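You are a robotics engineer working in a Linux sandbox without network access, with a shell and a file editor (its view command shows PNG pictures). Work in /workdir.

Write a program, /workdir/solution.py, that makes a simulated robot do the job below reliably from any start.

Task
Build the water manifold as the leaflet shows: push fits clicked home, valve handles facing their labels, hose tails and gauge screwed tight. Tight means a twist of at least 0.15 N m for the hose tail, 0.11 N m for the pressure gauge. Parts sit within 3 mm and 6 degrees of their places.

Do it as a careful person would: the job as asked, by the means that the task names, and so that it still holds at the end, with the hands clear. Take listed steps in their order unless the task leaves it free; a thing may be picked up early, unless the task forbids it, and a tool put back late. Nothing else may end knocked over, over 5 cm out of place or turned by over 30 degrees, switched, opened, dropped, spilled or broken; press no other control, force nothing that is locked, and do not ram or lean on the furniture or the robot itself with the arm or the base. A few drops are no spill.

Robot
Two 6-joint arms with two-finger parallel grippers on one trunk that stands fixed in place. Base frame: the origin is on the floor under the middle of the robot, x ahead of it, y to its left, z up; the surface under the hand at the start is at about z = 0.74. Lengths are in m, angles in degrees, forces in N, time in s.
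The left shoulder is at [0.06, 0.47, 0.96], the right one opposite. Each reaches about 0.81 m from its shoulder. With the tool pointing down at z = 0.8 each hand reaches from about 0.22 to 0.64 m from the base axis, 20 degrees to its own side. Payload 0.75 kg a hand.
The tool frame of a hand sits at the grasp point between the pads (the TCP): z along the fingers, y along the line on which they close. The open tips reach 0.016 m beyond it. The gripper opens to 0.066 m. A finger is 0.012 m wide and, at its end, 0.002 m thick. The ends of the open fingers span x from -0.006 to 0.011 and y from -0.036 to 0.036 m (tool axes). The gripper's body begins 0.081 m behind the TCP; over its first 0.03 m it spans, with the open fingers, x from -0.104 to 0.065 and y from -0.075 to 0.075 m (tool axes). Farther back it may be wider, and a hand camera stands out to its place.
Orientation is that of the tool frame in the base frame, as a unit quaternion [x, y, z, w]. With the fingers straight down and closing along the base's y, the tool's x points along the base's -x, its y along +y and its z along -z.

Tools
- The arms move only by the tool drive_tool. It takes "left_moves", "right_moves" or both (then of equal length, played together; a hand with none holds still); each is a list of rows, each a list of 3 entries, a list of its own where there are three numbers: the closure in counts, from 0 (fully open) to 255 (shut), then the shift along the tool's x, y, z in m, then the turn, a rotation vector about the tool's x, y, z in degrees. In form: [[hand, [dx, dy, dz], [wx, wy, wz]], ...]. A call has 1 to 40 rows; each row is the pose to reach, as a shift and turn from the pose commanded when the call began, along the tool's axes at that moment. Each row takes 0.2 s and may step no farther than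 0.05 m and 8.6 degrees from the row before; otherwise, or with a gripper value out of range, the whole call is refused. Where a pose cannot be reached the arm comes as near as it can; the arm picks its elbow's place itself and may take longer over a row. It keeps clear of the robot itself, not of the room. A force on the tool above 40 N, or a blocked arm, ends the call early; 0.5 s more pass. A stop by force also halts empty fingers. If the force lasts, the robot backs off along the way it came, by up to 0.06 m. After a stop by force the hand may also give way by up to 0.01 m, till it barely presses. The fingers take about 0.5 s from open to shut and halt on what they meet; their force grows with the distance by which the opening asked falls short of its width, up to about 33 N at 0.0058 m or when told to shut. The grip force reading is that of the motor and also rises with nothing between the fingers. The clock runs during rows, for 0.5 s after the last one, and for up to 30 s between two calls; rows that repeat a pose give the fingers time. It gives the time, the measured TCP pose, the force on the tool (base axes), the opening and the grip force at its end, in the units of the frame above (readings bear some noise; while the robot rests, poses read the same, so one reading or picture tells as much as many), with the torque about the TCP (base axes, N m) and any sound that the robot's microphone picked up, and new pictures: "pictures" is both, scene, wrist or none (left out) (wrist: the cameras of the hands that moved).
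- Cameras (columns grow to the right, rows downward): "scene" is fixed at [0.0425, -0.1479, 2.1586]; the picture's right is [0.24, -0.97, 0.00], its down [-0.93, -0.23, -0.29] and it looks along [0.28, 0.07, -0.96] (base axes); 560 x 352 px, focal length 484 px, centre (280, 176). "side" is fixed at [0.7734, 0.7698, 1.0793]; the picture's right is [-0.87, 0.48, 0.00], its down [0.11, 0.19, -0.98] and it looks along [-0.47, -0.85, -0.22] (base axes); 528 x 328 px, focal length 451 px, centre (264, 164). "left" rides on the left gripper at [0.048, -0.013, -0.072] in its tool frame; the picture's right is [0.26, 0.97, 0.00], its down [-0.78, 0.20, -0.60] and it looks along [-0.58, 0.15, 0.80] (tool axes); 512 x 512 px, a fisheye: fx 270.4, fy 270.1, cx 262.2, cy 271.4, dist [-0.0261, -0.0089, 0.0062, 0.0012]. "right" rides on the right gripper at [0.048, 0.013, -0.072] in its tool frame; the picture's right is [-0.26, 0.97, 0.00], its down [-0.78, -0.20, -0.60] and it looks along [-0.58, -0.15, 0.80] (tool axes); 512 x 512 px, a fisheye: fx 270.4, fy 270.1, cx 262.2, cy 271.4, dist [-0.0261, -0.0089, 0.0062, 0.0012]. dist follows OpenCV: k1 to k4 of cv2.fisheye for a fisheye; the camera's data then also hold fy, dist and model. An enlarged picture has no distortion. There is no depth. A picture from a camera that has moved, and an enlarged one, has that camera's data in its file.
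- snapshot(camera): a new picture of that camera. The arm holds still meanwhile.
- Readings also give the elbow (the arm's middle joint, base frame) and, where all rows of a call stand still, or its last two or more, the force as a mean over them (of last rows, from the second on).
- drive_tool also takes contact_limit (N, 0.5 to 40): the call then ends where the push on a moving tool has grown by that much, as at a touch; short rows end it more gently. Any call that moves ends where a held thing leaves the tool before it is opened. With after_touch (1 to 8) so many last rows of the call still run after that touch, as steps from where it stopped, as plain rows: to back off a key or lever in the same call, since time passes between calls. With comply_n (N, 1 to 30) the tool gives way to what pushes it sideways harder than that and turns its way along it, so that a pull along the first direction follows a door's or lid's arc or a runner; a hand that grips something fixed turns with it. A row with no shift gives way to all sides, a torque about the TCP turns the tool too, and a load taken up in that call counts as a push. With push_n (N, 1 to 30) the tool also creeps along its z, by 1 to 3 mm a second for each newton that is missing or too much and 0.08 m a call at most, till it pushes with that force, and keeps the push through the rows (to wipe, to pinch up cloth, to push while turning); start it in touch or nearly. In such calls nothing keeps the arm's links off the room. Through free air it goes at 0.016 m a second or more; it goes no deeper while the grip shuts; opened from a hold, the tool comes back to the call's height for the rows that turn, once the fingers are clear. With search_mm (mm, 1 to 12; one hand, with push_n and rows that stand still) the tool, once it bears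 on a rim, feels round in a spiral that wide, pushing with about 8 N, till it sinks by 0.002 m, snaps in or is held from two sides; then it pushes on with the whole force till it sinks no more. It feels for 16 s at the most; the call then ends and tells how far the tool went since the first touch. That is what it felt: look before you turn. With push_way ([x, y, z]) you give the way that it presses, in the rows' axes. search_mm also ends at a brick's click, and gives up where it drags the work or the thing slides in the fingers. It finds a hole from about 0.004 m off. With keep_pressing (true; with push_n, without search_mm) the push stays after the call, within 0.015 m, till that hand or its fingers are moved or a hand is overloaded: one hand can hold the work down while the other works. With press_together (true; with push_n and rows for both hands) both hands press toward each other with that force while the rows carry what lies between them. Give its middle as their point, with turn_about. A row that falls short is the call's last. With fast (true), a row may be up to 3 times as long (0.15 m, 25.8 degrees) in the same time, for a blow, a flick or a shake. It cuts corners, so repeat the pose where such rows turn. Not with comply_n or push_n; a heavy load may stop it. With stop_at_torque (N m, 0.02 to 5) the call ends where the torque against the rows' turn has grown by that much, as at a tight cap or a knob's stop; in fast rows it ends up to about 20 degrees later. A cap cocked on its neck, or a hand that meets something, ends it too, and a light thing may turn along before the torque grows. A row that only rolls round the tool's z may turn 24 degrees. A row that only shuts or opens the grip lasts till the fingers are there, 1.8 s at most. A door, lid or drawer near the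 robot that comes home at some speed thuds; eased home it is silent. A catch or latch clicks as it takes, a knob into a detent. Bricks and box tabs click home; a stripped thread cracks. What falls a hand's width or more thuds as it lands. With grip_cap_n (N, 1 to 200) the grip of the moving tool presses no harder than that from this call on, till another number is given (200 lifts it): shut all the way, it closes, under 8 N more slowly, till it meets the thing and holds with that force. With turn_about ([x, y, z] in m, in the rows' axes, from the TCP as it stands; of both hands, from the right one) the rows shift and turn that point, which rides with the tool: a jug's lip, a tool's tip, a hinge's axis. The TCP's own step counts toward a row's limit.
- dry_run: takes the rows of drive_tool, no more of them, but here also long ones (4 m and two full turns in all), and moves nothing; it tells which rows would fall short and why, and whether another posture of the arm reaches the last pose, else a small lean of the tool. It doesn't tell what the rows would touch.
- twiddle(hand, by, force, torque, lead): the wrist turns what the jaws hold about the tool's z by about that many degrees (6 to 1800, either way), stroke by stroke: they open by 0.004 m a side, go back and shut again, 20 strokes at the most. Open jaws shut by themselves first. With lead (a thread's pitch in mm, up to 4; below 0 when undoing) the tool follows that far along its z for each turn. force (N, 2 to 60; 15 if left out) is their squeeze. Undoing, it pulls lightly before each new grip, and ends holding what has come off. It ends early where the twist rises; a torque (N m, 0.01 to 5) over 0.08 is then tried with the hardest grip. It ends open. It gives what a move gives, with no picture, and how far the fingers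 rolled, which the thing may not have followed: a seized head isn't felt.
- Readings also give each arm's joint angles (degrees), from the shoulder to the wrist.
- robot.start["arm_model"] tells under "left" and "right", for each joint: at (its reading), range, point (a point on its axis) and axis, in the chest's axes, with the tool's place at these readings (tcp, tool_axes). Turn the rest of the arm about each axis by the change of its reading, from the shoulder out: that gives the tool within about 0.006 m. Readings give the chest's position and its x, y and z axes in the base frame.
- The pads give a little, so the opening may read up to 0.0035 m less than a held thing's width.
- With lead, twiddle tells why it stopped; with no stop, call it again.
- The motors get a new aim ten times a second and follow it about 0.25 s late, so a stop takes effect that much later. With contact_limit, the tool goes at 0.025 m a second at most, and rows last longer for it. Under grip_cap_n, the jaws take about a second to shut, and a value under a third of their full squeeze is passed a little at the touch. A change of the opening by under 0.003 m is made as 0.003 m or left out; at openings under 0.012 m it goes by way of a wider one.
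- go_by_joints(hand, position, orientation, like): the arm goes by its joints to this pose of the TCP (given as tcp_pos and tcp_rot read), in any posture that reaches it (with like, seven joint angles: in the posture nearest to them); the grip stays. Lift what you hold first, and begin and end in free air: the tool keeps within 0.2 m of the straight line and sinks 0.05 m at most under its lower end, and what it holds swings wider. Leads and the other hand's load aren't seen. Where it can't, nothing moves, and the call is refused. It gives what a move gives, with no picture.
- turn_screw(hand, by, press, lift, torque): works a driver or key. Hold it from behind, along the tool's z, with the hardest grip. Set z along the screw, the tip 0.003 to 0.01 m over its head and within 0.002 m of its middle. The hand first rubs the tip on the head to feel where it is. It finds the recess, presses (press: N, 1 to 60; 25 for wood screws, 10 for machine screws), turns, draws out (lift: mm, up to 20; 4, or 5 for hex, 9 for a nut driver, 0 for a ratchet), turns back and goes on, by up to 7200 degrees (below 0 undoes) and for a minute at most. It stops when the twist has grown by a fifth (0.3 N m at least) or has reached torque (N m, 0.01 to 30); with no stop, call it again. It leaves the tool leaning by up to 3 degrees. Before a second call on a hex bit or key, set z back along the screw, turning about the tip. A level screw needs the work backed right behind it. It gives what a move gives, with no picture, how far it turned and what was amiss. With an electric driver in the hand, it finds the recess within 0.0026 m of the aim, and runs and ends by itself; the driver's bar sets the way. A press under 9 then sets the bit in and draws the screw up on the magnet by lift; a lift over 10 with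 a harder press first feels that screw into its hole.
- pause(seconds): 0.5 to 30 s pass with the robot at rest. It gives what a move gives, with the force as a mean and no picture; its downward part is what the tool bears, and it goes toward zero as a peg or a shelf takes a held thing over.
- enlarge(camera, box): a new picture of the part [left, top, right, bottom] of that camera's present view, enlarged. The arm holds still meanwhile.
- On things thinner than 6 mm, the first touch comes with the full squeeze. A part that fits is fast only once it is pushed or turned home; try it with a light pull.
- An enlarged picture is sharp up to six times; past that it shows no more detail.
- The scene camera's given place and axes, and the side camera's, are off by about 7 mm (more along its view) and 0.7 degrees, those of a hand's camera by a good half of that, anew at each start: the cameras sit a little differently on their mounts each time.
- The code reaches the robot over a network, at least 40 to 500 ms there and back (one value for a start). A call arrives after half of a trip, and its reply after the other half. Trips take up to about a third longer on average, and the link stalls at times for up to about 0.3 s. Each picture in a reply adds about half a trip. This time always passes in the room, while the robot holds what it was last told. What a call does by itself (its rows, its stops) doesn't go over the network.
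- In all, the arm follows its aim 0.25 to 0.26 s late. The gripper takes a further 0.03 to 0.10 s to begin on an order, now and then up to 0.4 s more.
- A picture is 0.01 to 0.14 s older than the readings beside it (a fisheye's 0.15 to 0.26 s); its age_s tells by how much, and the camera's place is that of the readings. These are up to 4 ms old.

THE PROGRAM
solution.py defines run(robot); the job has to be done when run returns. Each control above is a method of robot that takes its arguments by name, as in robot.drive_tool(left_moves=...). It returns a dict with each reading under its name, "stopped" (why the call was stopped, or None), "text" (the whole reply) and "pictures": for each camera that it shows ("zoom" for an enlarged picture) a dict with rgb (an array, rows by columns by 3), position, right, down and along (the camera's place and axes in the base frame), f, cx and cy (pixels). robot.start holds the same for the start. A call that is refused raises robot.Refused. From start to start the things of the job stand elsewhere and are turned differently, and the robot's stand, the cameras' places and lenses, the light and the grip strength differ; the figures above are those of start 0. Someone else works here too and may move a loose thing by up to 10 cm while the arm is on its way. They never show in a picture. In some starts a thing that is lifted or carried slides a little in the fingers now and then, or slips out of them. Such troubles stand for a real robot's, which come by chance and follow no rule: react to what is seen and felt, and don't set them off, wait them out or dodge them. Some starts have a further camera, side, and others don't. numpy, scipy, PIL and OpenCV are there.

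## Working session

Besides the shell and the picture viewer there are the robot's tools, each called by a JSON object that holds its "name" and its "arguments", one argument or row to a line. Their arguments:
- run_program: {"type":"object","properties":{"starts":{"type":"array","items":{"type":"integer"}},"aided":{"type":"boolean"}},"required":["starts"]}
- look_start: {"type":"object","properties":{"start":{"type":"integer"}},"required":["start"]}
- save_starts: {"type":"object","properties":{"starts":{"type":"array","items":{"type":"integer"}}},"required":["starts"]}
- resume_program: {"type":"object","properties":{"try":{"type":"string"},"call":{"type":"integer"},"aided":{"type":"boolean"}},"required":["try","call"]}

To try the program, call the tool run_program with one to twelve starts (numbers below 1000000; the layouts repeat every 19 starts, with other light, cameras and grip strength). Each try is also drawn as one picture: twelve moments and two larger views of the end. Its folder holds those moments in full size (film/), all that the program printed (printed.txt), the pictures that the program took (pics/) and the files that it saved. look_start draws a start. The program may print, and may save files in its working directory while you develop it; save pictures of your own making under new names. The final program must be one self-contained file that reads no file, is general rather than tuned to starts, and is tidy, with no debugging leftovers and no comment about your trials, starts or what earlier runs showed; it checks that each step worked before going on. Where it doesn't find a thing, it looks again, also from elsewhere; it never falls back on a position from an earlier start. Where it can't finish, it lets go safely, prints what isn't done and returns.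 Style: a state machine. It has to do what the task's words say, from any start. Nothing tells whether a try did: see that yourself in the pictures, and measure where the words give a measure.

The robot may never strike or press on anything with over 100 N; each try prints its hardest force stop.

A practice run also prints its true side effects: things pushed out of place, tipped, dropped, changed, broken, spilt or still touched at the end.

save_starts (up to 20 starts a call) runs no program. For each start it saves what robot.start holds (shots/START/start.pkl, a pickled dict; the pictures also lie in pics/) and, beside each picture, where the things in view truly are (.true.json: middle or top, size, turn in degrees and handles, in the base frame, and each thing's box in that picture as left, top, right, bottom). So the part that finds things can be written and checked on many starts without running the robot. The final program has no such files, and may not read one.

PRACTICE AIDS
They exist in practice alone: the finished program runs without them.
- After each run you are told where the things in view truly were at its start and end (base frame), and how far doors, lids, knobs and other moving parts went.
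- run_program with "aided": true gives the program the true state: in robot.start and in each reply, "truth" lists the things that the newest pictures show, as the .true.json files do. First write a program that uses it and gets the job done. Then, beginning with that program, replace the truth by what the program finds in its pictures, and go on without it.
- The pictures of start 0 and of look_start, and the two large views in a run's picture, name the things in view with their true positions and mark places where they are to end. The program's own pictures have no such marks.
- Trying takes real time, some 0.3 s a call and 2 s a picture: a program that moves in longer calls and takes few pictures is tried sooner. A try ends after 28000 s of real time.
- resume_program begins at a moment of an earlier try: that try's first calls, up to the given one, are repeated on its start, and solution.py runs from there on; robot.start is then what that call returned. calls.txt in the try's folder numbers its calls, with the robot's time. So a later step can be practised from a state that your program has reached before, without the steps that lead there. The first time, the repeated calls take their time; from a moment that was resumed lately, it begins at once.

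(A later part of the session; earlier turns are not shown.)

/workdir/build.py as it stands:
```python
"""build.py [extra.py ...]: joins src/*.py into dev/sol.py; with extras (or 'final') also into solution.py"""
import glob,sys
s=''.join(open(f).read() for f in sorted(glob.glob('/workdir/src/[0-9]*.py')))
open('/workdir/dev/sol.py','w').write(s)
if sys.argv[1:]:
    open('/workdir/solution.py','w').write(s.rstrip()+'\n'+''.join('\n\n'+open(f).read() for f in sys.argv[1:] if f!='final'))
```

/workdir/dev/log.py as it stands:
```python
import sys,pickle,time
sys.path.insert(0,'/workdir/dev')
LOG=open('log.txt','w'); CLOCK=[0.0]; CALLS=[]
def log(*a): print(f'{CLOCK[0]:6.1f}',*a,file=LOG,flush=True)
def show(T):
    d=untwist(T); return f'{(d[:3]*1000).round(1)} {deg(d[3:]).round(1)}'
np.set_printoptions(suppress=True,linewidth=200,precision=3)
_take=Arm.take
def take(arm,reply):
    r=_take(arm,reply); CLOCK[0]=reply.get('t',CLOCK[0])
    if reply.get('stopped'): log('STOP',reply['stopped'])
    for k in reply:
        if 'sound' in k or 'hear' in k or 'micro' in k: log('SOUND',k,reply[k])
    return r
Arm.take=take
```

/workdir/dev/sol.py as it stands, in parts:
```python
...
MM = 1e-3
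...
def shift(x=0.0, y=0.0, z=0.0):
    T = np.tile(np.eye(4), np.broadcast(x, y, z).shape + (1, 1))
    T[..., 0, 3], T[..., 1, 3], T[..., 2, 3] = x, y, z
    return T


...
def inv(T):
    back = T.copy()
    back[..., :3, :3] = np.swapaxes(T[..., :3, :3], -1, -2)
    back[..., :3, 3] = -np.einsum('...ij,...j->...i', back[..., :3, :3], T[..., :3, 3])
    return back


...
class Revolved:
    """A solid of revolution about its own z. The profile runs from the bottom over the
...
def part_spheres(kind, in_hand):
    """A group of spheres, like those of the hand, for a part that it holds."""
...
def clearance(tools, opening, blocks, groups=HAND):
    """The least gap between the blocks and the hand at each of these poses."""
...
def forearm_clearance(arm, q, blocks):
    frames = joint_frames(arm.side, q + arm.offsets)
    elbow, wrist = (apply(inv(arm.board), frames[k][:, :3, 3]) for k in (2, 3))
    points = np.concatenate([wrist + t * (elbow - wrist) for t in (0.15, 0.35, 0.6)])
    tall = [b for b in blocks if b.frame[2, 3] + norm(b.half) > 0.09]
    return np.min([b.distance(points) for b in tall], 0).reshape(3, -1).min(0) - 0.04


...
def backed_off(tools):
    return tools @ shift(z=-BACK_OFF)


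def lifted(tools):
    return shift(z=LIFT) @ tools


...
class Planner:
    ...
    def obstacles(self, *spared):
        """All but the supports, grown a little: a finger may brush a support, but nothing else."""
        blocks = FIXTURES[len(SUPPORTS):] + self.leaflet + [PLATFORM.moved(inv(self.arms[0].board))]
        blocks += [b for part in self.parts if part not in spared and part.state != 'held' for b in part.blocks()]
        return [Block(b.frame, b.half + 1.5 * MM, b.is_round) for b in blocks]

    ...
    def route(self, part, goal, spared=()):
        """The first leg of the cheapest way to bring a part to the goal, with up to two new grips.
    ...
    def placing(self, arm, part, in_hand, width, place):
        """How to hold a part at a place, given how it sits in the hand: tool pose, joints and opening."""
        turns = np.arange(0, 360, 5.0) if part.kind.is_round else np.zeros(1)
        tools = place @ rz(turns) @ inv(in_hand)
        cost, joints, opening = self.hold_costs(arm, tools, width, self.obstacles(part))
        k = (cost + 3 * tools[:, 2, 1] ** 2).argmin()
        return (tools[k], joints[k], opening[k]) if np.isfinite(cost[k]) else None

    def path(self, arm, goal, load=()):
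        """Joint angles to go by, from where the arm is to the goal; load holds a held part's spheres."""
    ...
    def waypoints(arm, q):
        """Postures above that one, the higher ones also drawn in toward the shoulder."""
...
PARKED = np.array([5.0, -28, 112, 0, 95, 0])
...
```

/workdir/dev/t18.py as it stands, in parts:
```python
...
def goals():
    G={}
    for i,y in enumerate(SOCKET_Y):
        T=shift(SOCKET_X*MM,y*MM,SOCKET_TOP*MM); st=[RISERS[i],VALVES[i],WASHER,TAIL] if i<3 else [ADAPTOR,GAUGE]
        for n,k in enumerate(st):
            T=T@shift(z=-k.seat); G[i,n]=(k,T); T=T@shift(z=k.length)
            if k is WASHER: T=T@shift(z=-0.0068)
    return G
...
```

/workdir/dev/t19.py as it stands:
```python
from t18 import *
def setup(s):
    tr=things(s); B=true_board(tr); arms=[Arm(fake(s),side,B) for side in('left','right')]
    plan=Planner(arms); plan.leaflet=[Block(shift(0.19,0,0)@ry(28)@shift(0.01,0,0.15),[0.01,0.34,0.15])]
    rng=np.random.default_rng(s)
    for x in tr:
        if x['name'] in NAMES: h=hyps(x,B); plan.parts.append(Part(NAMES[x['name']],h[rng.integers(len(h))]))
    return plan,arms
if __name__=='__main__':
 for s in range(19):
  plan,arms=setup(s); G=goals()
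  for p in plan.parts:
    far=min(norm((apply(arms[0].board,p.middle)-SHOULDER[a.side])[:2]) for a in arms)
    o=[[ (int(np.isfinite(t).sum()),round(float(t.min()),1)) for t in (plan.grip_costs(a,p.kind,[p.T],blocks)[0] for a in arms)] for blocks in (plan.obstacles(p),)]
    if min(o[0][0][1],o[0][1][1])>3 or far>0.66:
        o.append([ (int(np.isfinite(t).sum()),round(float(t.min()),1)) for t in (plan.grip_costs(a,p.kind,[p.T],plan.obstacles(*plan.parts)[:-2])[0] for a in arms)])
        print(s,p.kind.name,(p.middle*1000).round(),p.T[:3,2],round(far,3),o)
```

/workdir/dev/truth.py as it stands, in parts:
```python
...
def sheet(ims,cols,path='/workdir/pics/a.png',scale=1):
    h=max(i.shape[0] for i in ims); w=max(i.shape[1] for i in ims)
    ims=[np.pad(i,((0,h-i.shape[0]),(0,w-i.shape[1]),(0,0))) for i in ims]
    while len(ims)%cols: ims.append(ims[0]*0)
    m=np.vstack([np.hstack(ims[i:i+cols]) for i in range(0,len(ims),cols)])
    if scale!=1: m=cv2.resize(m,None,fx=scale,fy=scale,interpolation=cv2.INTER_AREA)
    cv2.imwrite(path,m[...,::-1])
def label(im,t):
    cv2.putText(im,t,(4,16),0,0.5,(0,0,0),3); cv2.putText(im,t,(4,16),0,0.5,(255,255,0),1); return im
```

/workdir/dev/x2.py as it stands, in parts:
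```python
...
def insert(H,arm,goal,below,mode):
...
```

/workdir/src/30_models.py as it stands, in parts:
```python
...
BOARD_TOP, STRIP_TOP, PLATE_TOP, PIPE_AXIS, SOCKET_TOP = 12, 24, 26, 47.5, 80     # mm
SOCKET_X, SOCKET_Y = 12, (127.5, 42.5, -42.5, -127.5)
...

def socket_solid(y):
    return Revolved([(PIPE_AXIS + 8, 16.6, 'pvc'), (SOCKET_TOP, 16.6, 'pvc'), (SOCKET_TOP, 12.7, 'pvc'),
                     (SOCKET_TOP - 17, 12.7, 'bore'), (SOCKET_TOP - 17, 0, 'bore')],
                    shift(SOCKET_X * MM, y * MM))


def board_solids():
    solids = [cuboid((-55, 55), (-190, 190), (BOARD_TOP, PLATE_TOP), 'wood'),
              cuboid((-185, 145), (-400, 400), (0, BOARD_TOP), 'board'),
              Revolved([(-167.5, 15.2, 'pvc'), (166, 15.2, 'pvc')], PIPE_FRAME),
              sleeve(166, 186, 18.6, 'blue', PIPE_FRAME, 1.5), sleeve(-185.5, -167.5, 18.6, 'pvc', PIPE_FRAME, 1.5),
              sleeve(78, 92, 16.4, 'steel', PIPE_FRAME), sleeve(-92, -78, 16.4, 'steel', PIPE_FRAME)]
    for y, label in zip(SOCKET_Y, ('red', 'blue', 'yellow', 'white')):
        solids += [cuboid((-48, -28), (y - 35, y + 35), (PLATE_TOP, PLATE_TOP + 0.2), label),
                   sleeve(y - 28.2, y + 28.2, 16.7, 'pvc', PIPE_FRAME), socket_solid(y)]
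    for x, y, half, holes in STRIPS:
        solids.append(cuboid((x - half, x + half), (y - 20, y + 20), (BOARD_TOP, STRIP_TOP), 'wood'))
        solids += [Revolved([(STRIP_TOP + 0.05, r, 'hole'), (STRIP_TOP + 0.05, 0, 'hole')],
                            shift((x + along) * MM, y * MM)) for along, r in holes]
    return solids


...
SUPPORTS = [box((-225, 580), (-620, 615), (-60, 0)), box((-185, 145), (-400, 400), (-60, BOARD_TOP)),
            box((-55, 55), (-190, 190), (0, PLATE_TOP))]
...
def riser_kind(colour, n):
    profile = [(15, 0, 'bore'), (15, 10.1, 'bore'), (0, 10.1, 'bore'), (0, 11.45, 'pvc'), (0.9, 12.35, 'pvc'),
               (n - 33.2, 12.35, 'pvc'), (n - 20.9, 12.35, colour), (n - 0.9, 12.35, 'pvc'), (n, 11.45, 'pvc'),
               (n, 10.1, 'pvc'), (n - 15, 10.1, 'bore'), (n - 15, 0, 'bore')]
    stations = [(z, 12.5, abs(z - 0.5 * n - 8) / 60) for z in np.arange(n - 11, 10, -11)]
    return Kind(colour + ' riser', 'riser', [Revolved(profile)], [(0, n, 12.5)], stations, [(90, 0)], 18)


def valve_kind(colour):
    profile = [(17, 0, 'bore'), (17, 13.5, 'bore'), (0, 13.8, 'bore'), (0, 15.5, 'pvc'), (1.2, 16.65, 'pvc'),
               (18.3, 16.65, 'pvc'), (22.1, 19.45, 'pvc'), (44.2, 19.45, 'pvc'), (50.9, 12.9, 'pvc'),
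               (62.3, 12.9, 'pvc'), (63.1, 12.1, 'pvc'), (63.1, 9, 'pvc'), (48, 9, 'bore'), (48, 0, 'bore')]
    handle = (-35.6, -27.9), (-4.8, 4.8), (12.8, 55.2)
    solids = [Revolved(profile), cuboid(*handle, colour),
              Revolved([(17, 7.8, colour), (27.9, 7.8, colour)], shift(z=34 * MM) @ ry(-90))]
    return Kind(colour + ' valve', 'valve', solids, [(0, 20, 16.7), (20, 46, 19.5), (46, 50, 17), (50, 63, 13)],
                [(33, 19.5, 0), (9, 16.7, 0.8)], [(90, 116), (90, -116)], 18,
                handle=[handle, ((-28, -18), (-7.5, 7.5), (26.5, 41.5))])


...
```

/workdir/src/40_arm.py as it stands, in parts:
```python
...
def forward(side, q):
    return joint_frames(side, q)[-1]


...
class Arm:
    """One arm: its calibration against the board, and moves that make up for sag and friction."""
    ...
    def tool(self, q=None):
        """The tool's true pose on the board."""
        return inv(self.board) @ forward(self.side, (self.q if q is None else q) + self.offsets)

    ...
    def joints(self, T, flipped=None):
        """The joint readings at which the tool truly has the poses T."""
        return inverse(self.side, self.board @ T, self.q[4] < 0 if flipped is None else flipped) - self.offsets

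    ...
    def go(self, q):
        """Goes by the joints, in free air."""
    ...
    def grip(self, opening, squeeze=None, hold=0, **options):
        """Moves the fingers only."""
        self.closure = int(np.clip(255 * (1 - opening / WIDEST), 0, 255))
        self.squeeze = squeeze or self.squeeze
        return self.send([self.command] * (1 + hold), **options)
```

{"name": "run_program", "arguments": {
  "starts": [2,3],
  "aided": true
}}

```text
start 2: the program ran to its end; ended at 242 s after 164 calls; force stops 0; side effects: none; picture: runs/016_start2/film.png
truly, at the start (base frame, m): strainer washer middle [0.593, -0.269, 0.761], turned 94.0 degrees; strainer washer middle [0.418, -0.4, 0.761], turned 114.0 degrees; strainer washer middle [0.354, -0.437, 0.761], turned 116.0 degrees; short riser pipe middle [0.564, 0.342, 0.764], turned 43.0 degrees; red valve middle [0.48, 0.325, 0.768], turned 5.0 degrees; hose tail middle [0.291, -0.122, 0.767], turned 136.0 degrees; medium riser pipe middle [0.477, 0.177, 0.788], turned 72.0 degrees; blue valve middle [0.357, 0.311, 0.768], turned 154.0 degrees; hose tail middle [0.383, -0.172, 0.767], turned -39.0 degrees; long riser pipe middle [0.361, -0.038, 0.765], turned 177.0 degrees; yellow valve middle [0.315, 0.223, 0.768], turned 5.0 degrees; hose tail middle [0.357, -0.223, 0.767], turned 119.0 degrees; gauge adaptor middle [0.392, -0.326, 0.774], turned -15.0 degrees; pressure gauge middle [0.649, -0.301, 0.758], turned -126.0 degrees; manifold pipe middle [0.465, -0.04, 0.786], turned -90.0 degrees; manifold work board middle [0.445, -0.04, 0.752], turned -90.0 degrees
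truly, at the end (base frame, m): strainer washer middle [0.593, -0.269, 0.761], turned 94.0 degrees; strainer washer middle [0.418, -0.4, 0.761], turned 114.0 degrees; strainer washer middle [0.354, -0.437, 0.761], turned 116.0 degrees; short riser pipe middle [0.564, 0.342, 0.764], turned 43.0 degrees; red valve middle [0.48, 0.325, 0.768], turned 5.0 degrees; hose tail middle [0.291, -0.122, 0.767], turned 136.0 degrees; medium riser pipe middle [0.477, 0.177, 0.788], turned 72.0 degrees; blue valve middle [0.357, 0.311, 0.768], turned 154.0 degrees; hose tail middle [0.383, -0.172, 0.767], turned -39.0 degrees; long riser pipe middle [0.361, -0.038, 0.765], turned 177.0 degrees; yellow valve middle [0.315, 0.223, 0.768], turned 5.0 degrees; hose tail middle [0.357, -0.223, 0.767], turned 119.0 degrees; gauge adaptor middle [0.392, -0.326, 0.774], turned -15.0 degrees; pressure gauge middle [0.649, -0.301, 0.758], turned -126.0 degrees; water manifold leaflet middle [0.746, 0.055, 0.873], turned -89.0 degrees; manifold pipe middle [0.465, -0.04, 0.786], turned -90.0 degrees

start 3: the program ran to its end; ended at 271 s after 164 calls; force stops 0; side effects: none; picture: runs/016_start3/film.png
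truly, at the start (base frame, m): strainer washer middle [0.423, -0.005, 0.761], turned 86.0 degrees; strainer washer middle [0.38, -0.211, 0.761], turned 147.0 degrees; strainer washer middle [0.381, -0.265, 0.761], turned 145.0 degrees; short riser pipe middle [0.552, 0.406, 0.765], turned -85.0 degrees; red valve middle [0.346, 0.393, 0.768], turned 85.0 degrees; hose tail middle [0.327, 0.295, 0.759], turned -100.0 degrees; medium riser pipe middle [0.504, 0.414, 0.788], turned 40.0 degrees; blue valve middle [0.391, 0.504, 0.768], turned -25.0 degrees; hose tail middle [0.323, -0.048, 0.762], turned 167.0 degrees; long riser pipe middle [0.529, 0.484, 0.764], turned -26.0 degrees; yellow valve middle [0.425, 0.4, 0.771], turned -107.0 degrees; hose tail middle [0.351, 0.057, 0.767], turned -133.0 degrees; gauge adaptor middle [0.37, -0.147, 0.769], turned 22.0 degrees; pressure gauge middle [0.524, -0.264, 0.77], turned -89.0 degrees; manifold pipe middle [0.515, 0.11, 0.786], turned -90.0 degrees; manifold work board middle [0.495, 0.11, 0.752], turned -90.0 degrees
truly, at the end (base frame, m): strainer washer middle [0.423, -0.005, 0.761], turned 86.0 degrees; strainer washer middle [0.38, -0.211, 0.761], turned 147.0 degrees; strainer washer middle [0.381, -0.265, 0.761], turned 145.0 degrees; short riser pipe middle [0.552, 0.406, 0.765], turned -85.0 degrees; red valve middle [0.346, 0.393, 0.768], turned 85.0 degrees; hose tail middle [0.327, 0.295, 0.759], turned -100.0 degrees; medium riser pipe middle [0.504, 0.414, 0.788], turned 40.0 degrees; blue valve middle [0.391, 0.504, 0.768], turned -25.0 degrees; hose tail middle [0.323, -0.048, 0.762], turned 167.0 degrees; long riser pipe middle [0.529, 0.484, 0.764], turned -26.0 degrees; yellow valve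 middle [0.425, 0.4, 0.771], turned -107.0 degrees; hose tail middle [0.351, 0.057, 0.767], turned -133.0 degrees; gauge adaptor middle [0.37, -0.147, 0.769], turned 22.0 degrees; pressure gauge middle [0.524, -0.264, 0.77], turned -89.0 degrees; manifold pipe middle [0.515, 0.11, 0.786], turned -90.0 degrees; manifold work board middle [0.495, 0.11, 0.752], turned -90.0 degrees
```

```bash
cd /workdir/runs && cat 016_start*/log.txt | grep -v " ok " | cut -c1-200; cat 016_start*/log.txt | grep " ok " | sort -k16 | awk 'NR%6==0' | cut -c1-200; cd ../dev; python - <<'E'
from truth import *
W,Hh=300,300
ims=[]
for s in (2,3):
  for rec in pickle.load(open(f'../runs/016_start{s}/fric.pkl','rb')):
    for j in range(6):
        im=np.full((Hh,W,3),255,np.uint8); c=rec[:,j]; q=rec[:,6+j]; c0=(c.max()+c.min())/2; h=np.ptp(c)*0.55; q0=(q.max()+q.min())/2
        P=np.c_[(c-c0)/h*W/2+W/2,Hh/2-(q-q0)/h*Hh/2]
        cv2.polylines(im,[P.astype(np.int32)],False,(200,200,200))
        for k,p in enumerate(P): cv2.circle(im,tuple(p.astype(int)),2,(255,0,0) if k<6 else (0,0,255) if k<30 else (0,150,0) if k<54 else (0,0,0),-1)
        d=c-q; ims.append(label(im,f'j{j} +{d[2:6].mean():.2f} {d[26:30].mean():.2f} +{d[50:54].mean():.2f} h{h:.2f}'))
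sheet(ims,6)
E
```

```text
 191.3 [ 34.  15.  94. -23.  69.  89.] [  38.   23.   85.   -4.   66. -148.] 0.002 0.0 ok 4.0
 233.2 [ 62.  26.  91. -50.  53. -88.] [ 69.  21. 109. -83.  51. 120.] 0.006 0.0 ok 3.5
 202.5 [ 41.  22.  88.  12.  40. -23.] [  57.   22.   98.  -20.   45. -128.] 0.009 0.0 ok 2.2
 142.8 [ 20.  26. 101.  81.  36. -89.] [  -0.   14.  137.  117.   63. -154.] 0.012 0.004 ok 1.8
 164.3 [ 41.  30. 102. 120.  32.  44.] [ 19.  22. 130. 114.  69.  26.] 0.014 0.005 ok 1.6
 177.8 [  6.   8. 115.  31.  67.  63.] [ 39.  20.  96.   7.  54. -31.] 0.018 0.0 ok 2.1
 258.2 [  51.   11.  110.  -12.   23. -163.] [ 40.  48.  47.   4.  83. -56.] 0.022 0.0 ok 2.4
 210.3 [ 39.  30. 117. -96.  82. -33.] [ 41.  49.  47. -40. 105. 115.] 0.026 0.0 ok 2.9
 155.0 [ 28.  11. 114. -24.  17.  32.] [ 10.   5. 118.  59.  35.  93.] 0.032 0.011 ok 2.5
 240.2 [ 49.  51.  37. -23.  96. -79.] [ 46.  44.  63.  47.  68. -92.] 0.036 0.023 ok 2.2
 170.6 [ 22.  26.  80.  14.  57. 139.] [ 41.  36.  85. -50.  83. -56.] 0.045 0.019 ok 3.5
 164.9 [ 42.  27. 111. -59.  95. 144.] [ 57.  23.  96. -32.  29.  48.] 0.06 0.051 ok 2.3
 213.3 [ 41.  49.  47. -40. 105. 115.] [ 15.  14. 113.  65.  36.  83.] 0.07 0.039 ok 3.0
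 162.7 [ 35.   2. 120. -21.  65. 116.] [ 41.  30. 102. 120.  32.  44.] 0.097 0.029 ok 3.6
 214.9 [  2.  17. 110.  59.  83.  51.] [ 55.  17. 111. -75.  60. 119.] 0.146 0.091 ok 3.5
```

View /workdir/pics/a.png

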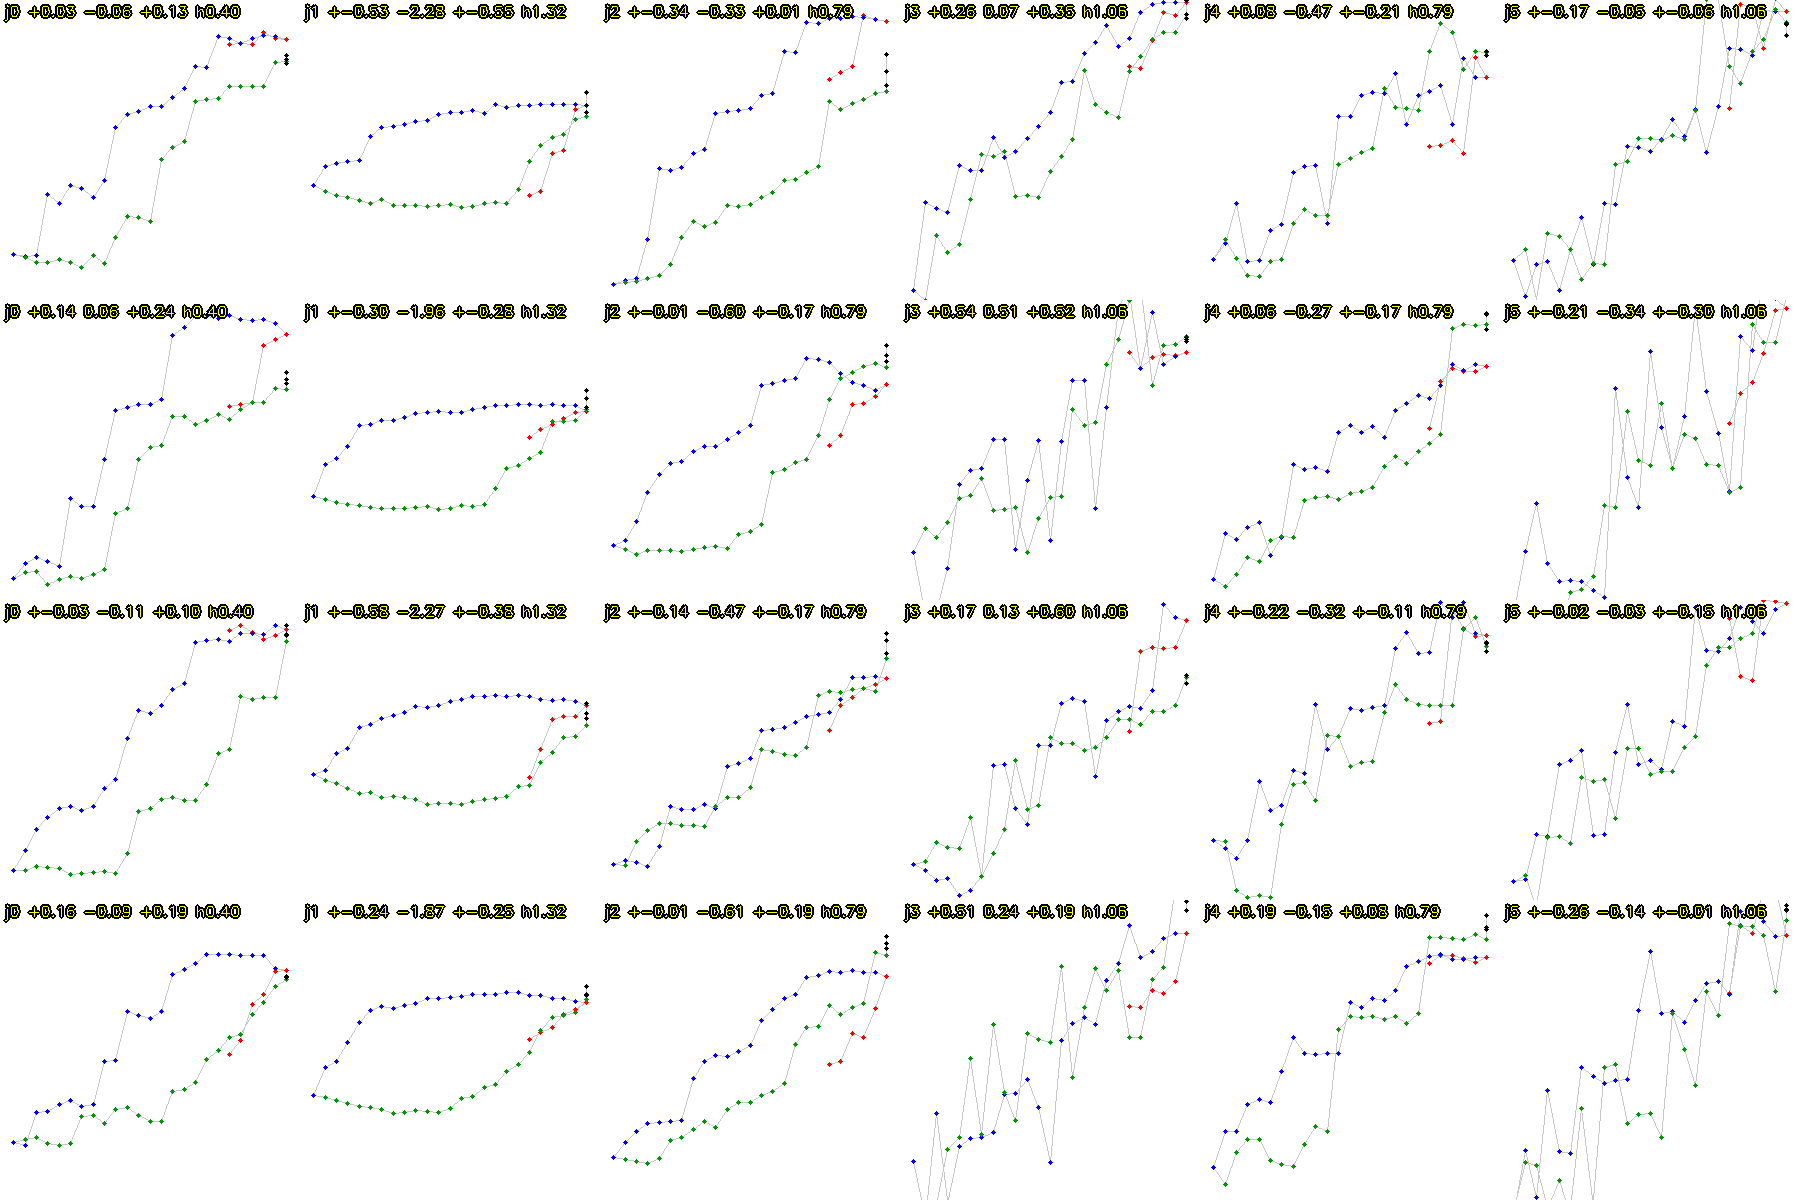

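```bash
cd /workdir && cat > dev/x3.py <<'E'
def run(robot):
    a=Arm(robot,'left',shift(0.49,0,0.74)); b=Arm(robot,'right',shift(0.49,0,0.74)); b.go(PARKED); out={}
    q0=np.array([40.,40,70,30,50,-40]); a.go(q0)
    def rec(name,f,n=12):
        R=[]
        for k in range(n): a.take(f(k)); R.append(np.r_[a.q,forward('left',a.q)[:3,3]*1000])
        R=np.array(R); out[name]=R; log(name,'step sd',np.diff(R,axis=0).std(0).round(3),'drift',(R[-1]-R[0]).round(2))
    def rows(r,**o): return robot.drive_tool(left_moves=r,pictures='none',**o)
    Z=[0,[0,0,0],[0,0,0]]
    rec('zero',lambda k:rows([Z]))
    rec('zero3',lambda k:rows([Z]*3))
    rec('tiny',lambda k:rows([[0,[1e-5*(-1)**k,0,0],[0,0,0]]]))
    rec('tiny+hold',lambda k:rows([[0,[1e-5*(-1)**k,0,0],[0,0,0]]]*3))
    rec('0.2mm',lambda k:rows([[0,[2e-4*(-1)**k,0,0],[0,0,0]]]))
    rec('out-back 1mm',lambda k:rows([[0,[1e-3,0,0],[0,0,0]],Z]))
    rec('out-back 10mm',lambda k:rows([[0,[0,0,-1e-2],[0,0,0]],Z]))
    rec('out-back 10mm hold',lambda k:rows([[0,[0,0,-1e-2],[0,0,0]],Z,Z,Z]))
    rec('out-back 10mm slow',lambda k:rows([[0,[0,0,-1e-2],[0,0,0]],Z],contact_limit=30))
    def gj(k,d):
        q=q0+d*k; T=forward('left',q)
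        return robot.go_by_joints(hand='left',position=T[:3,3].tolist(),orientation=Rotation.from_matrix(T[:3,:3]).as_quat().tolist(),like=np.insert(q,2,0).tolist())
    rec('gj same',lambda k:gj(k,0))
    rec('gj ramp',lambda k:gj(k,np.array([0.03,0.1,0.06,0.08,0.06,0.08])),20)
    rec('pause',lambda k:robot.pause(seconds=1))
    pickle.dump(out,open('fric.pkl','wb'))
E
python build.py dev/log.py dev/x3.py
```

```text
(no output)
```

{"name": "run_program", "arguments": {
  "starts": [2],
  "aided": true
}}

```text
start 2: the program ran to its end; ended at 169 s after 154 calls; force stops 0; side effects: none; picture: runs/017_start2/film.png
truly, at the start (base frame, m): strainer washer middle [0.593, -0.269, 0.761], turned 94.0 degrees; strainer washer middle [0.418, -0.4, 0.761], turned 114.0 degrees; strainer washer middle [0.354, -0.437, 0.761], turned 116.0 degrees; short riser pipe middle [0.564, 0.342, 0.764], turned 43.0 degrees; red valve middle [0.48, 0.325, 0.768], turned 5.0 degrees; hose tail middle [0.291, -0.122, 0.767], turned 136.0 degrees; medium riser pipe middle [0.477, 0.177, 0.788], turned 72.0 degrees; blue valve middle [0.357, 0.311, 0.768], turned 154.0 degrees; hose tail middle [0.383, -0.172, 0.767], turned -39.0 degrees; long riser pipe middle [0.361, -0.038, 0.765], turned 177.0 degrees; yellow valve middle [0.315, 0.223, 0.768], turned 5.0 degrees; hose tail middle [0.357, -0.223, 0.767], turned 119.0 degrees; gauge adaptor middle [0.392, -0.326, 0.774], turned -15.0 degrees; pressure gauge middle [0.649, -0.301, 0.758], turned -126.0 degrees; manifold pipe middle [0.465, -0.04, 0.786], turned -90.0 degrees; manifold work board middle [0.445, -0.04, 0.752], turned -90.0 degrees
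truly, at the end (base frame, m): strainer washer middle [0.593, -0.269, 0.761], turned 94.0 degrees; strainer washer middle [0.418, -0.4, 0.761], turned 114.0 degrees; strainer washer middle [0.354, -0.437, 0.761], turned 116.0 degrees; short riser pipe middle [0.564, 0.342, 0.764], turned 43.0 degrees; red valve middle [0.48, 0.325, 0.768], turned 5.0 degrees; hose tail middle [0.291, -0.122, 0.767], turned 136.0 degrees; medium riser pipe middle [0.477, 0.177, 0.788], turned 72.0 degrees; blue valve middle [0.357, 0.311, 0.768], turned 154.0 degrees; hose tail middle [0.383, -0.172, 0.767], turned -39.0 degrees; long riser pipe middle [0.361, -0.038, 0.765], turned 177.0 degrees; yellow valve middle [0.315, 0.223, 0.768], turned 5.0 degrees; hose tail middle [0.357, -0.223, 0.767], turned 119.0 degrees; gauge adaptor middle [0.392, -0.326, 0.774], turned -15.0 degrees; pressure gauge middle [0.649, -0.301, 0.758], turned -126.0 degrees; manifold pipe middle [0.465, -0.04, 0.786], turned -90.0 degrees; manifold work board middle [0.445, -0.04, 0.752], turned -90.0 degrees
```

```bash
cd /workdir/runs && cat 017_start2/log.txt; python -c "
import pickle,numpy as np
np.set_printoptions(suppress=True,linewidth=200,precision=2)
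d=pickle.load(open('017_start2/fric.pkl','rb'))
for k in ('tiny','gj ramp'): print(k);print(d[k])"
```

```text
  13.7 zero step sd [0.008 0.018 0.023 0.03  0.015 0.015 0.061 0.091 0.05 ] drift [-0.01  0.16 -0.34  0.07 -0.05  0.03  1.2  -1.04  0.57]
  28.6 zero3 step sd [0.007 0.01  0.017 0.003 0.018 0.005 0.068 0.049 0.057] drift [-0.01  0.14 -0.19 -0.01 -0.03 -0.    0.7  -0.4  -0.24]
  38.8 tiny step sd [0.004 0.009 0.009 0.015 0.006 0.007 0.031 0.031 0.052] drift [-0.01  0.04 -0.01  0.06 -0.   -0.03  0.03 -0.05 -0.25]
  53.5 tiny+hold step sd [0.004 0.013 0.001 0.012 0.017 0.005 0.015 0.011 0.141] drift [ 0.02  0.08  0.01 -0.04 -0.08  0.01  0.04 -0.03 -0.86]
  63.5 0.2mm step sd [0.007 0.007 0.01  0.024 0.028 0.032 0.056 0.018 0.041] drift [-0.02  0.04  0.    0.07 -0.01 -0.19  0.06  0.03 -0.33]
  76.2 out-back 1mm step sd [0.006 0.006 0.037 0.012 0.026 0.055 0.167 0.084 0.236] drift [ 0.02 -0.02  0.15 -0.03 -0.03 -0.   -0.55  0.3  -0.72]
  88.5 out-back 10mm step sd [0.083 0.012 0.116 0.024 0.118 0.092 0.81  0.742 0.678] drift [-0.01 -0.06 -0.2  -0.04  0.36  0.12 -0.22 -0.05  1.44]
 105.8 out-back 10mm hold step sd [0.034 0.013 0.191 0.034 0.218 0.125 0.542 0.462 1.056] drift [-0.03 -0.03 -0.03  0.03 -0.06 -0.2   0.57 -0.03  0.64]
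 123.0 out-back 10mm slow step sd [0.068 0.018 0.187 0.026 0.09  0.066 0.882 0.764 1.163] drift [ 0.   -0.06 -0.03  0.    0.07  0.02 -0.08 -0.09  0.73]
 133.0 gj same step sd [0.013 0.033 0.02  0.009 0.046 0.014 0.271 0.063 0.398] drift [ 0.07  0.2   0.14 -0.02  0.09  0.06 -1.55  0.26 -3.  ]
 149.7 gj ramp step sd [0.04  0.083 0.078 0.084 0.118 0.144 0.452 0.41  0.91 ] drift [  0.51   1.68   0.84   1.22   1.01   1.21 -13.89  -0.28 -21.51]
 169.2 pause step sd [0.01  0.015 0.026 0.016 0.028 0.015 0.109 0.064 0.082] drift [ 0.03  0.21  0.19  0.11  0.01  0.03 -1.43  0.49 -3.12]
tiny
[[ 39.87  40.4   69.24  29.96  50.04 -39.78 470.63  27.41 880.69]
 [ 39.87  40.4   69.24  29.96  50.04 -39.78 470.63  27.41 880.69]
 [ 39.87  40.41  69.24  29.96  50.04 -39.78 470.63  27.42 880.61]
 [ 39.87  40.41  69.24  29.96  50.04 -39.78 470.63  27.42 880.61]
 [ 39.87  40.43  69.22  29.96  50.05 -39.78 470.67  27.37 880.54]
 [ 39.87  40.44  69.21  29.96  50.04 -39.79 470.74  27.39 880.45]
 [ 39.87  40.45  69.2   29.96  50.04 -39.78 470.73  27.32 880.45]
 [ 39.87  40.43  69.22  29.96  50.05 -39.78 470.67  27.37 880.54]
 [ 39.87  40.43  69.22  29.96  50.05 -39.78 470.67  27.37 880.54]
 [ 39.87  40.43  69.22  29.96  50.05 -39.78 470.67  27.37 880.54]
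 [ 39.86  40.44  69.23  30.01  50.04 -39.81 470.67  27.36 880.45]
 [ 39.86  40.44  69.23  30.01  50.04 -39.81 470.67  27.36 880.45]]
gj ramp
[[ 39.88  40.74  70.31  29.98  50.25 -40.01 465.61  31.13 870.42]
 [ 39.9   40.74  70.34  30.01  50.03 -40.   466.02  30.78 870.45]
 [ 40.01  40.75  70.35  29.94  50.01 -39.88 465.27  30.16 870.19]
 [ 40.01  40.8   70.35  29.92  50.29 -39.8  464.33  30.6  869.44]
 [ 40.01  40.84  70.33  29.97  50.34 -39.79 464.11  30.48 869.16]
 [ 40.05  41.05  70.34  30.03  50.39 -39.69 463.34  30.43 867.  ]
 [ 40.11  41.16  70.37  30.03  50.44 -39.59 462.46  30.3  865.62]
 [ 40.1   41.25  70.39  30.09  50.6  -39.59 461.73  30.58 864.45]
 [ 40.24  41.26  70.4   30.11  50.62 -38.96 460.55  29.63 864.34]
 [ 40.23  41.46  70.53  30.18  50.65 -38.98 459.68  30.17 861.62]
 [ 40.24  41.45  70.63  30.31  50.61 -38.98 459.24  30.14 861.26]
 [ 40.25  41.55  70.61  30.36  50.69 -38.96 458.83  30.08 860.38]
 [ 40.22  41.59  70.84  30.54  50.69 -39.   457.86  30.69 858.75]
 [ 40.28  41.75  70.84  30.49  50.74 -38.88 457.08  30.61 857.03]
 [ 40.33  41.83  70.83  30.53  50.87 -38.8  456.19  30.41 856.22]
 [ 40.37  41.89  70.87  30.65  50.83 -38.79 455.64  30.03 855.61]
 [ 40.38  42.1   70.89  30.92  51.18 -38.81 453.81  30.16 853.43]
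 [ 40.37  42.1   71.14  31.11  51.22 -38.84 452.57  30.66 852.16]
 [ 40.38  42.39  71.18  31.1   51.21 -38.76 451.99  31.15 848.99]
 [ 40.39  42.43  71.15  31.21  51.26 -38.8  451.72  30.84 848.92]]
```

View /workdir/runs/014_start3/fits.png

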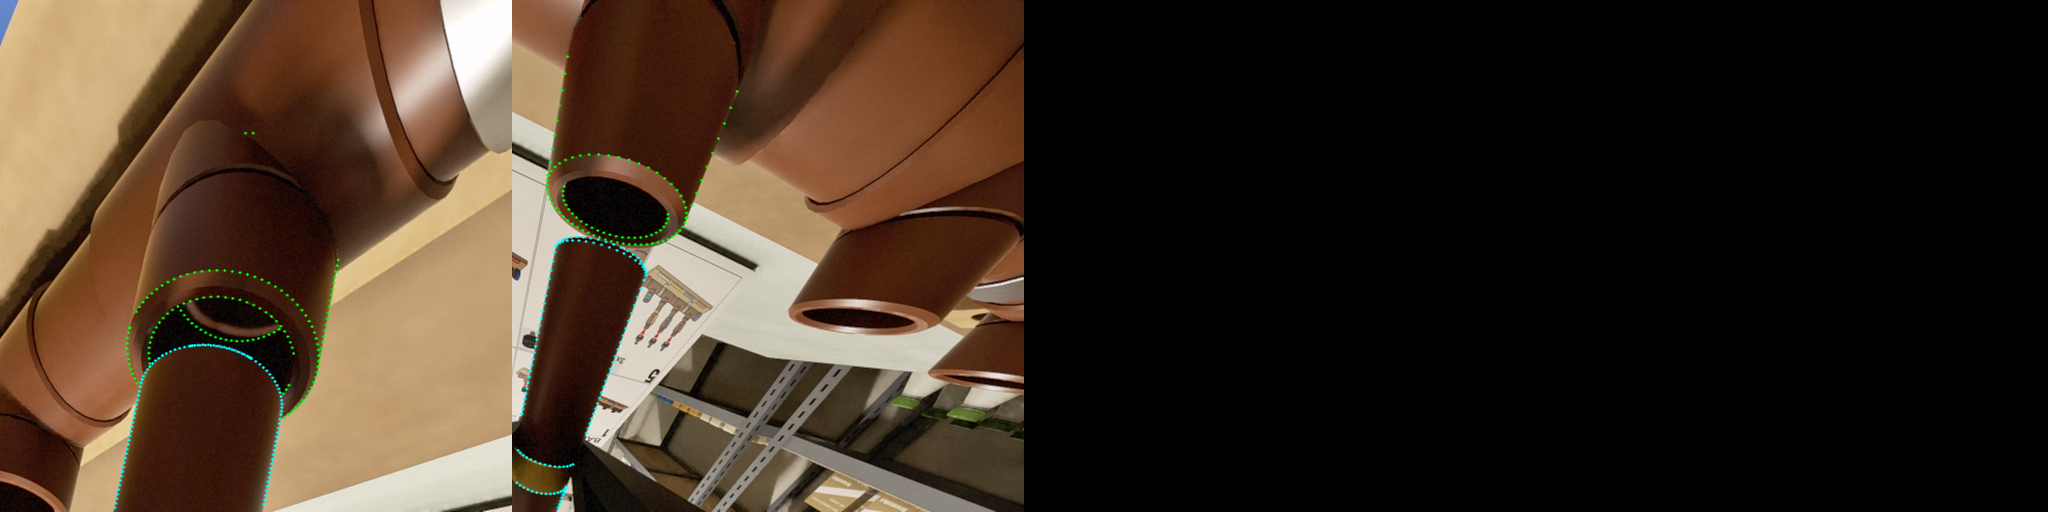

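```bash
cd /workdir && python - <<'E'
s=open('src/30_models.py').read()
a=s.index("def socket_solid"); b=s.index("def board_solids")
s=s[:a]+'''def socket_solid(y):
    profile = [(-24, 16.65, 'pvc'), (-1.2, 16.65, 'pvc'), (0, 15.5, 'pvc'), (0, 13.8, 'pvc'), (-1.1, 12.7, 'pvc'),
               (-16, 12.7, 'bore'), (-16, 0, 'bore')]
    return Revolved(profile, shift(SOCKET_X * MM, y * MM, SOCKET_TOP * MM))


'''+s[b:]
s=s.replace("profile = [(17, 0, 'bore'), (17, 13.5, 'bore'), (0, 13.8, 'bore'), (0, 15.5, 'pvc'), (1.2, 16.65, 'pvc'),\n               (18.3,","profile = [(16, 0, 'bore'), (16, 12.7, 'bore'), (1.1, 12.7, 'bore'), (0, 13.8, 'pvc'), (0, 15.5, 'pvc'),\n               (1.2, 16.65, 'pvc'), (18.3,")
s=s.replace("stations, [(90, 0)], 18)","stations, [(90, 0)], 16)").replace("(90, -116)], 18,","(90, -116)], 16,").replace("[(90, 0)], 18)\nWASHER","[(90, 0)], 16)\nWASHER")
open('src/30_models.py','w').write(s)
E
python build.py; cd dev; cat > t20.py <<'E'
from t19 import *
for s in (1,2,3):
    plan,arms=setup(s); G=goals()
    for key in [(0,0),(1,0),(2,0),(3,0)]:
        k,goal=G[key]; p=[p for p in plan.parts if p.kind is k][0]
        cost,arm,place=plan.route(p,goal)
        if arm is None: continue
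        arm.q=PARKED.copy(); tool,q,w,op=plan.grip(arm,p,place,place is goal); qb=arm.joints(backed_off(tool),q[4]<0)
        blocks=SUPPORTS+plan.obstacles()
        print(s,k.name,'pick q',q.round(),'back',qb.round(),'gap',clearance(backed_off(tool)[None],0.066,blocks),clearance(backed_off(tool)[None],op,blocks),forearm_clearance(arm,qb[None],blocks),clearance(arm.tool()[None],0.066,blocks),forearm_clearance(arm,arm.q[None],blocks))
        try: print('   ',np.round(plan.path(arm,qb)).tolist())
        except Trouble as e: print('   ',e,np.round(plan.waypoints(arm,qb)).tolist())
        ih=inv(tool)@p.T; p.state='held'; t2,q2,_=plan.placing(arm,p,ih,w,place); arm.q=arm.joints(lifted(tool),q[4]<0); arm.opening=w
        try: print('   carry',arm.q.round(),np.round(plan.path(arm,arm.joints(lifted(t2),q2[4]<0),[part_spheres(k,ih)])).tolist())
        except Trouble as e: print('   ',e)
        p.T=goal; p.state='fast'; arm.opening=0.066
E
python t20.py
```

```text
1 red riser pick q [   2.   46.   82. -154.  -30.  -14.] back [   0.   36.   88. -155.  -33.  -14.] gap [0.03] [0.03] [0.14] [0.03] [0.14]
    [[0.0, -12.0, 100.0, 0.0, 60.0, 0.0], [-1.0, 15.0, 112.0, -153.0, -31.0, -17.0], [0.0, 36.0, 88.0, -155.0, -33.0, -14.0]]
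   carry [   2.   41.   81. -158.  -35.  -10.] [[53.0, 40.0, 88.0, -82.0, 59.0, 121.0]]
1 blue riser pick q [12. 57. 52. -1. 66. 15.] back [12. 52. 52. -1. 71. 15.] gap [0.03] [0.03] [0.22] [0.03] [0.14]
    [[12.0, 52.0, 52.0, -1.0, 71.0, 15.0]]
   carry [12. 54. 50. -1. 71. 15.] [[60.0, 38.0, 83.0, -108.0, 71.0, 125.0], [59.0, 55.0, 76.0, -111.0, 74.0, 135.0]]
1 yellow riser pick q [ 44.  28. 112.  -4.  25.   9.] back [ 44.  19. 114.  -3.  32.   9.] gap [0.03] [0.03] [0.18] [0.03] [0.14]
    [[44.0, 19.0, 114.0, -3.0, 32.0, 9.0]]
   carry [ 44.  22. 111.  -3.  32.   8.] [[57.0, 17.0, 87.0, -84.0, 31.0, -88.0], [56.0, 46.0, 78.0, -117.0, 34.0, -49.0]]
2 red riser pick q [ 16.  53.  61.  -2.  69. -30.] back [ 16.  49.  58.  -2.  77. -30.] gap [0.03] [0.03] [0.19] [0.03] [0.09]
    [[16.0, 49.0, 58.0, -2.0, 77.0, -30.0]]
   carry [ 16.  49.  60.  -2.  75. -30.] [[65.0, 41.0, 70.0, -84.0, 92.0, 112.0], [64.0, 57.0, 64.0, -84.0, 91.0, 122.0]]
2 blue riser pick q [  19.   40.   98.   71.   50. -123.] back [  13.   33.  101.   66.   55. -122.] gap [0.03] [0.02] [0.16] [0.03] [0.09]
    [[13.0, 33.0, 101.0, 66.0, 55.0, -122.0]]
   carry [  19.   34.   98.   66.   52. -117.] [[19.0, -12.0, 100.0, 0.0, 60.0, 0.0], [57.0, 37.0, 79.0, -56.0, 33.0, 77.0]]
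2 yellow riser pick q [ 57.  54.  59.  -3.  72. -29.] back [ 57.  51.  55.  -3.  79. -29.] gap [0.03] [0.03] [0.17] [0.03] [0.37]
    [[57.0, 51.0, 55.0, -3.0, 79.0, -29.0]]
   carry [ 57.  50.  57.  -3.  77. -29.] [[65.0, 38.0, 74.0, -85.0, 88.0, 112.0], [64.0, 53.0, 70.0, -86.0, 87.0, 123.0]]
2 gauge adaptor pick q [   7.   22.  124.   49.   41. -123.] back [   3.   14.  124.   42.   49. -117.] gap [0.03] [0.03] [0.21] [0.03] [0.37]
    [[3.0, 14.0, 124.0, 42.0, 49.0, -117.0]]
   carry [   7.   15.  123.   43.   47. -114.] [[7.0, 8.0, 121.0, 38.0, 54.0, -106.0], [26.0, 28.0, 88.0, 34.0, 55.0, -82.0]]
3 red riser pick q [   2.   38.   92. -160.  -45.   -7.] back [  -0.   31.   93. -161.  -51.   -6.] gap [0.03] [0.02] [0.19] [0.03] [0.24]
    no free path for the left arm [[-0.0, 26.0, 90.0, -163.0, -58.0, -3.0], [-0.0, 17.0, 90.0, -164.0, -67.0, -0.0], [-1.0, 5.0, 91.0, -165.0, -78.0, 2.0], [-2.0, 9.0, 115.0, -161.0, -52.0, -7.0], [-0.0, -12.0, 100.0, -161.0, -51.0, -6.0], [-0.0, -12.0, 100.0, 0.0, 60.0, 0.0]]
   carry [   2.   32.   92. -161.  -51.   -4.] [[50.0, 37.0, 98.0, -94.0, 79.0, 134.0], [50.0, 44.0, 97.0, -95.0, 80.0, 140.0]]
3 blue riser pick q [ -11.   47.   83.   44.   81. -135.] back [ -15.   46.   76.   42.   89. -133.] gap [0.03] [0.02] [0.12] [0.03] [0.24]
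    [[-15.0, 46.0, 76.0, 42.0, 89.0, -133.0]]
   carry [ -11.   41.   83.   44.   85. -131.] [[44.0, -12.0, 100.0, 0.0, 60.0, 0.0], [44.0, 27.0, 97.0, -68.0, 31.0, 92.0]]
3 yellow riser pick q [   2.   36.   94.   -6.   48. -110.] back [   3.   30.   93.   -6.   55. -110.] gap [0.03] [0.03] [0.24] [0.03] [0.24]
    [[3.0, 30.0, 93.0, -6.0, 55.0, -110.0]]
   carry [   2.   31.   93.   -6.   54. -111.] [[58.0, -12.0, 100.0, 0.0, 60.0, 0.0], [58.0, 48.0, 81.0, -104.0, 66.0, 131.0]]
3 gauge adaptor pick q [ 54.  40.  87. -15.  62. -51.] back [ 55.  36.  83. -13.  70. -51.] gap [0.03] [0.03] [0.18] [0.03] [0.37]
    [[55.0, 36.0, 83.0, -13.0, 70.0, -51.0]]
   carry [ 54.  35.  86. -14.  67. -52.] [[59.0, 46.0, 71.0, -89.0, 56.0, 113.0], [59.0, 52.0, 71.0, -93.0, 56.0, 119.0]]
```

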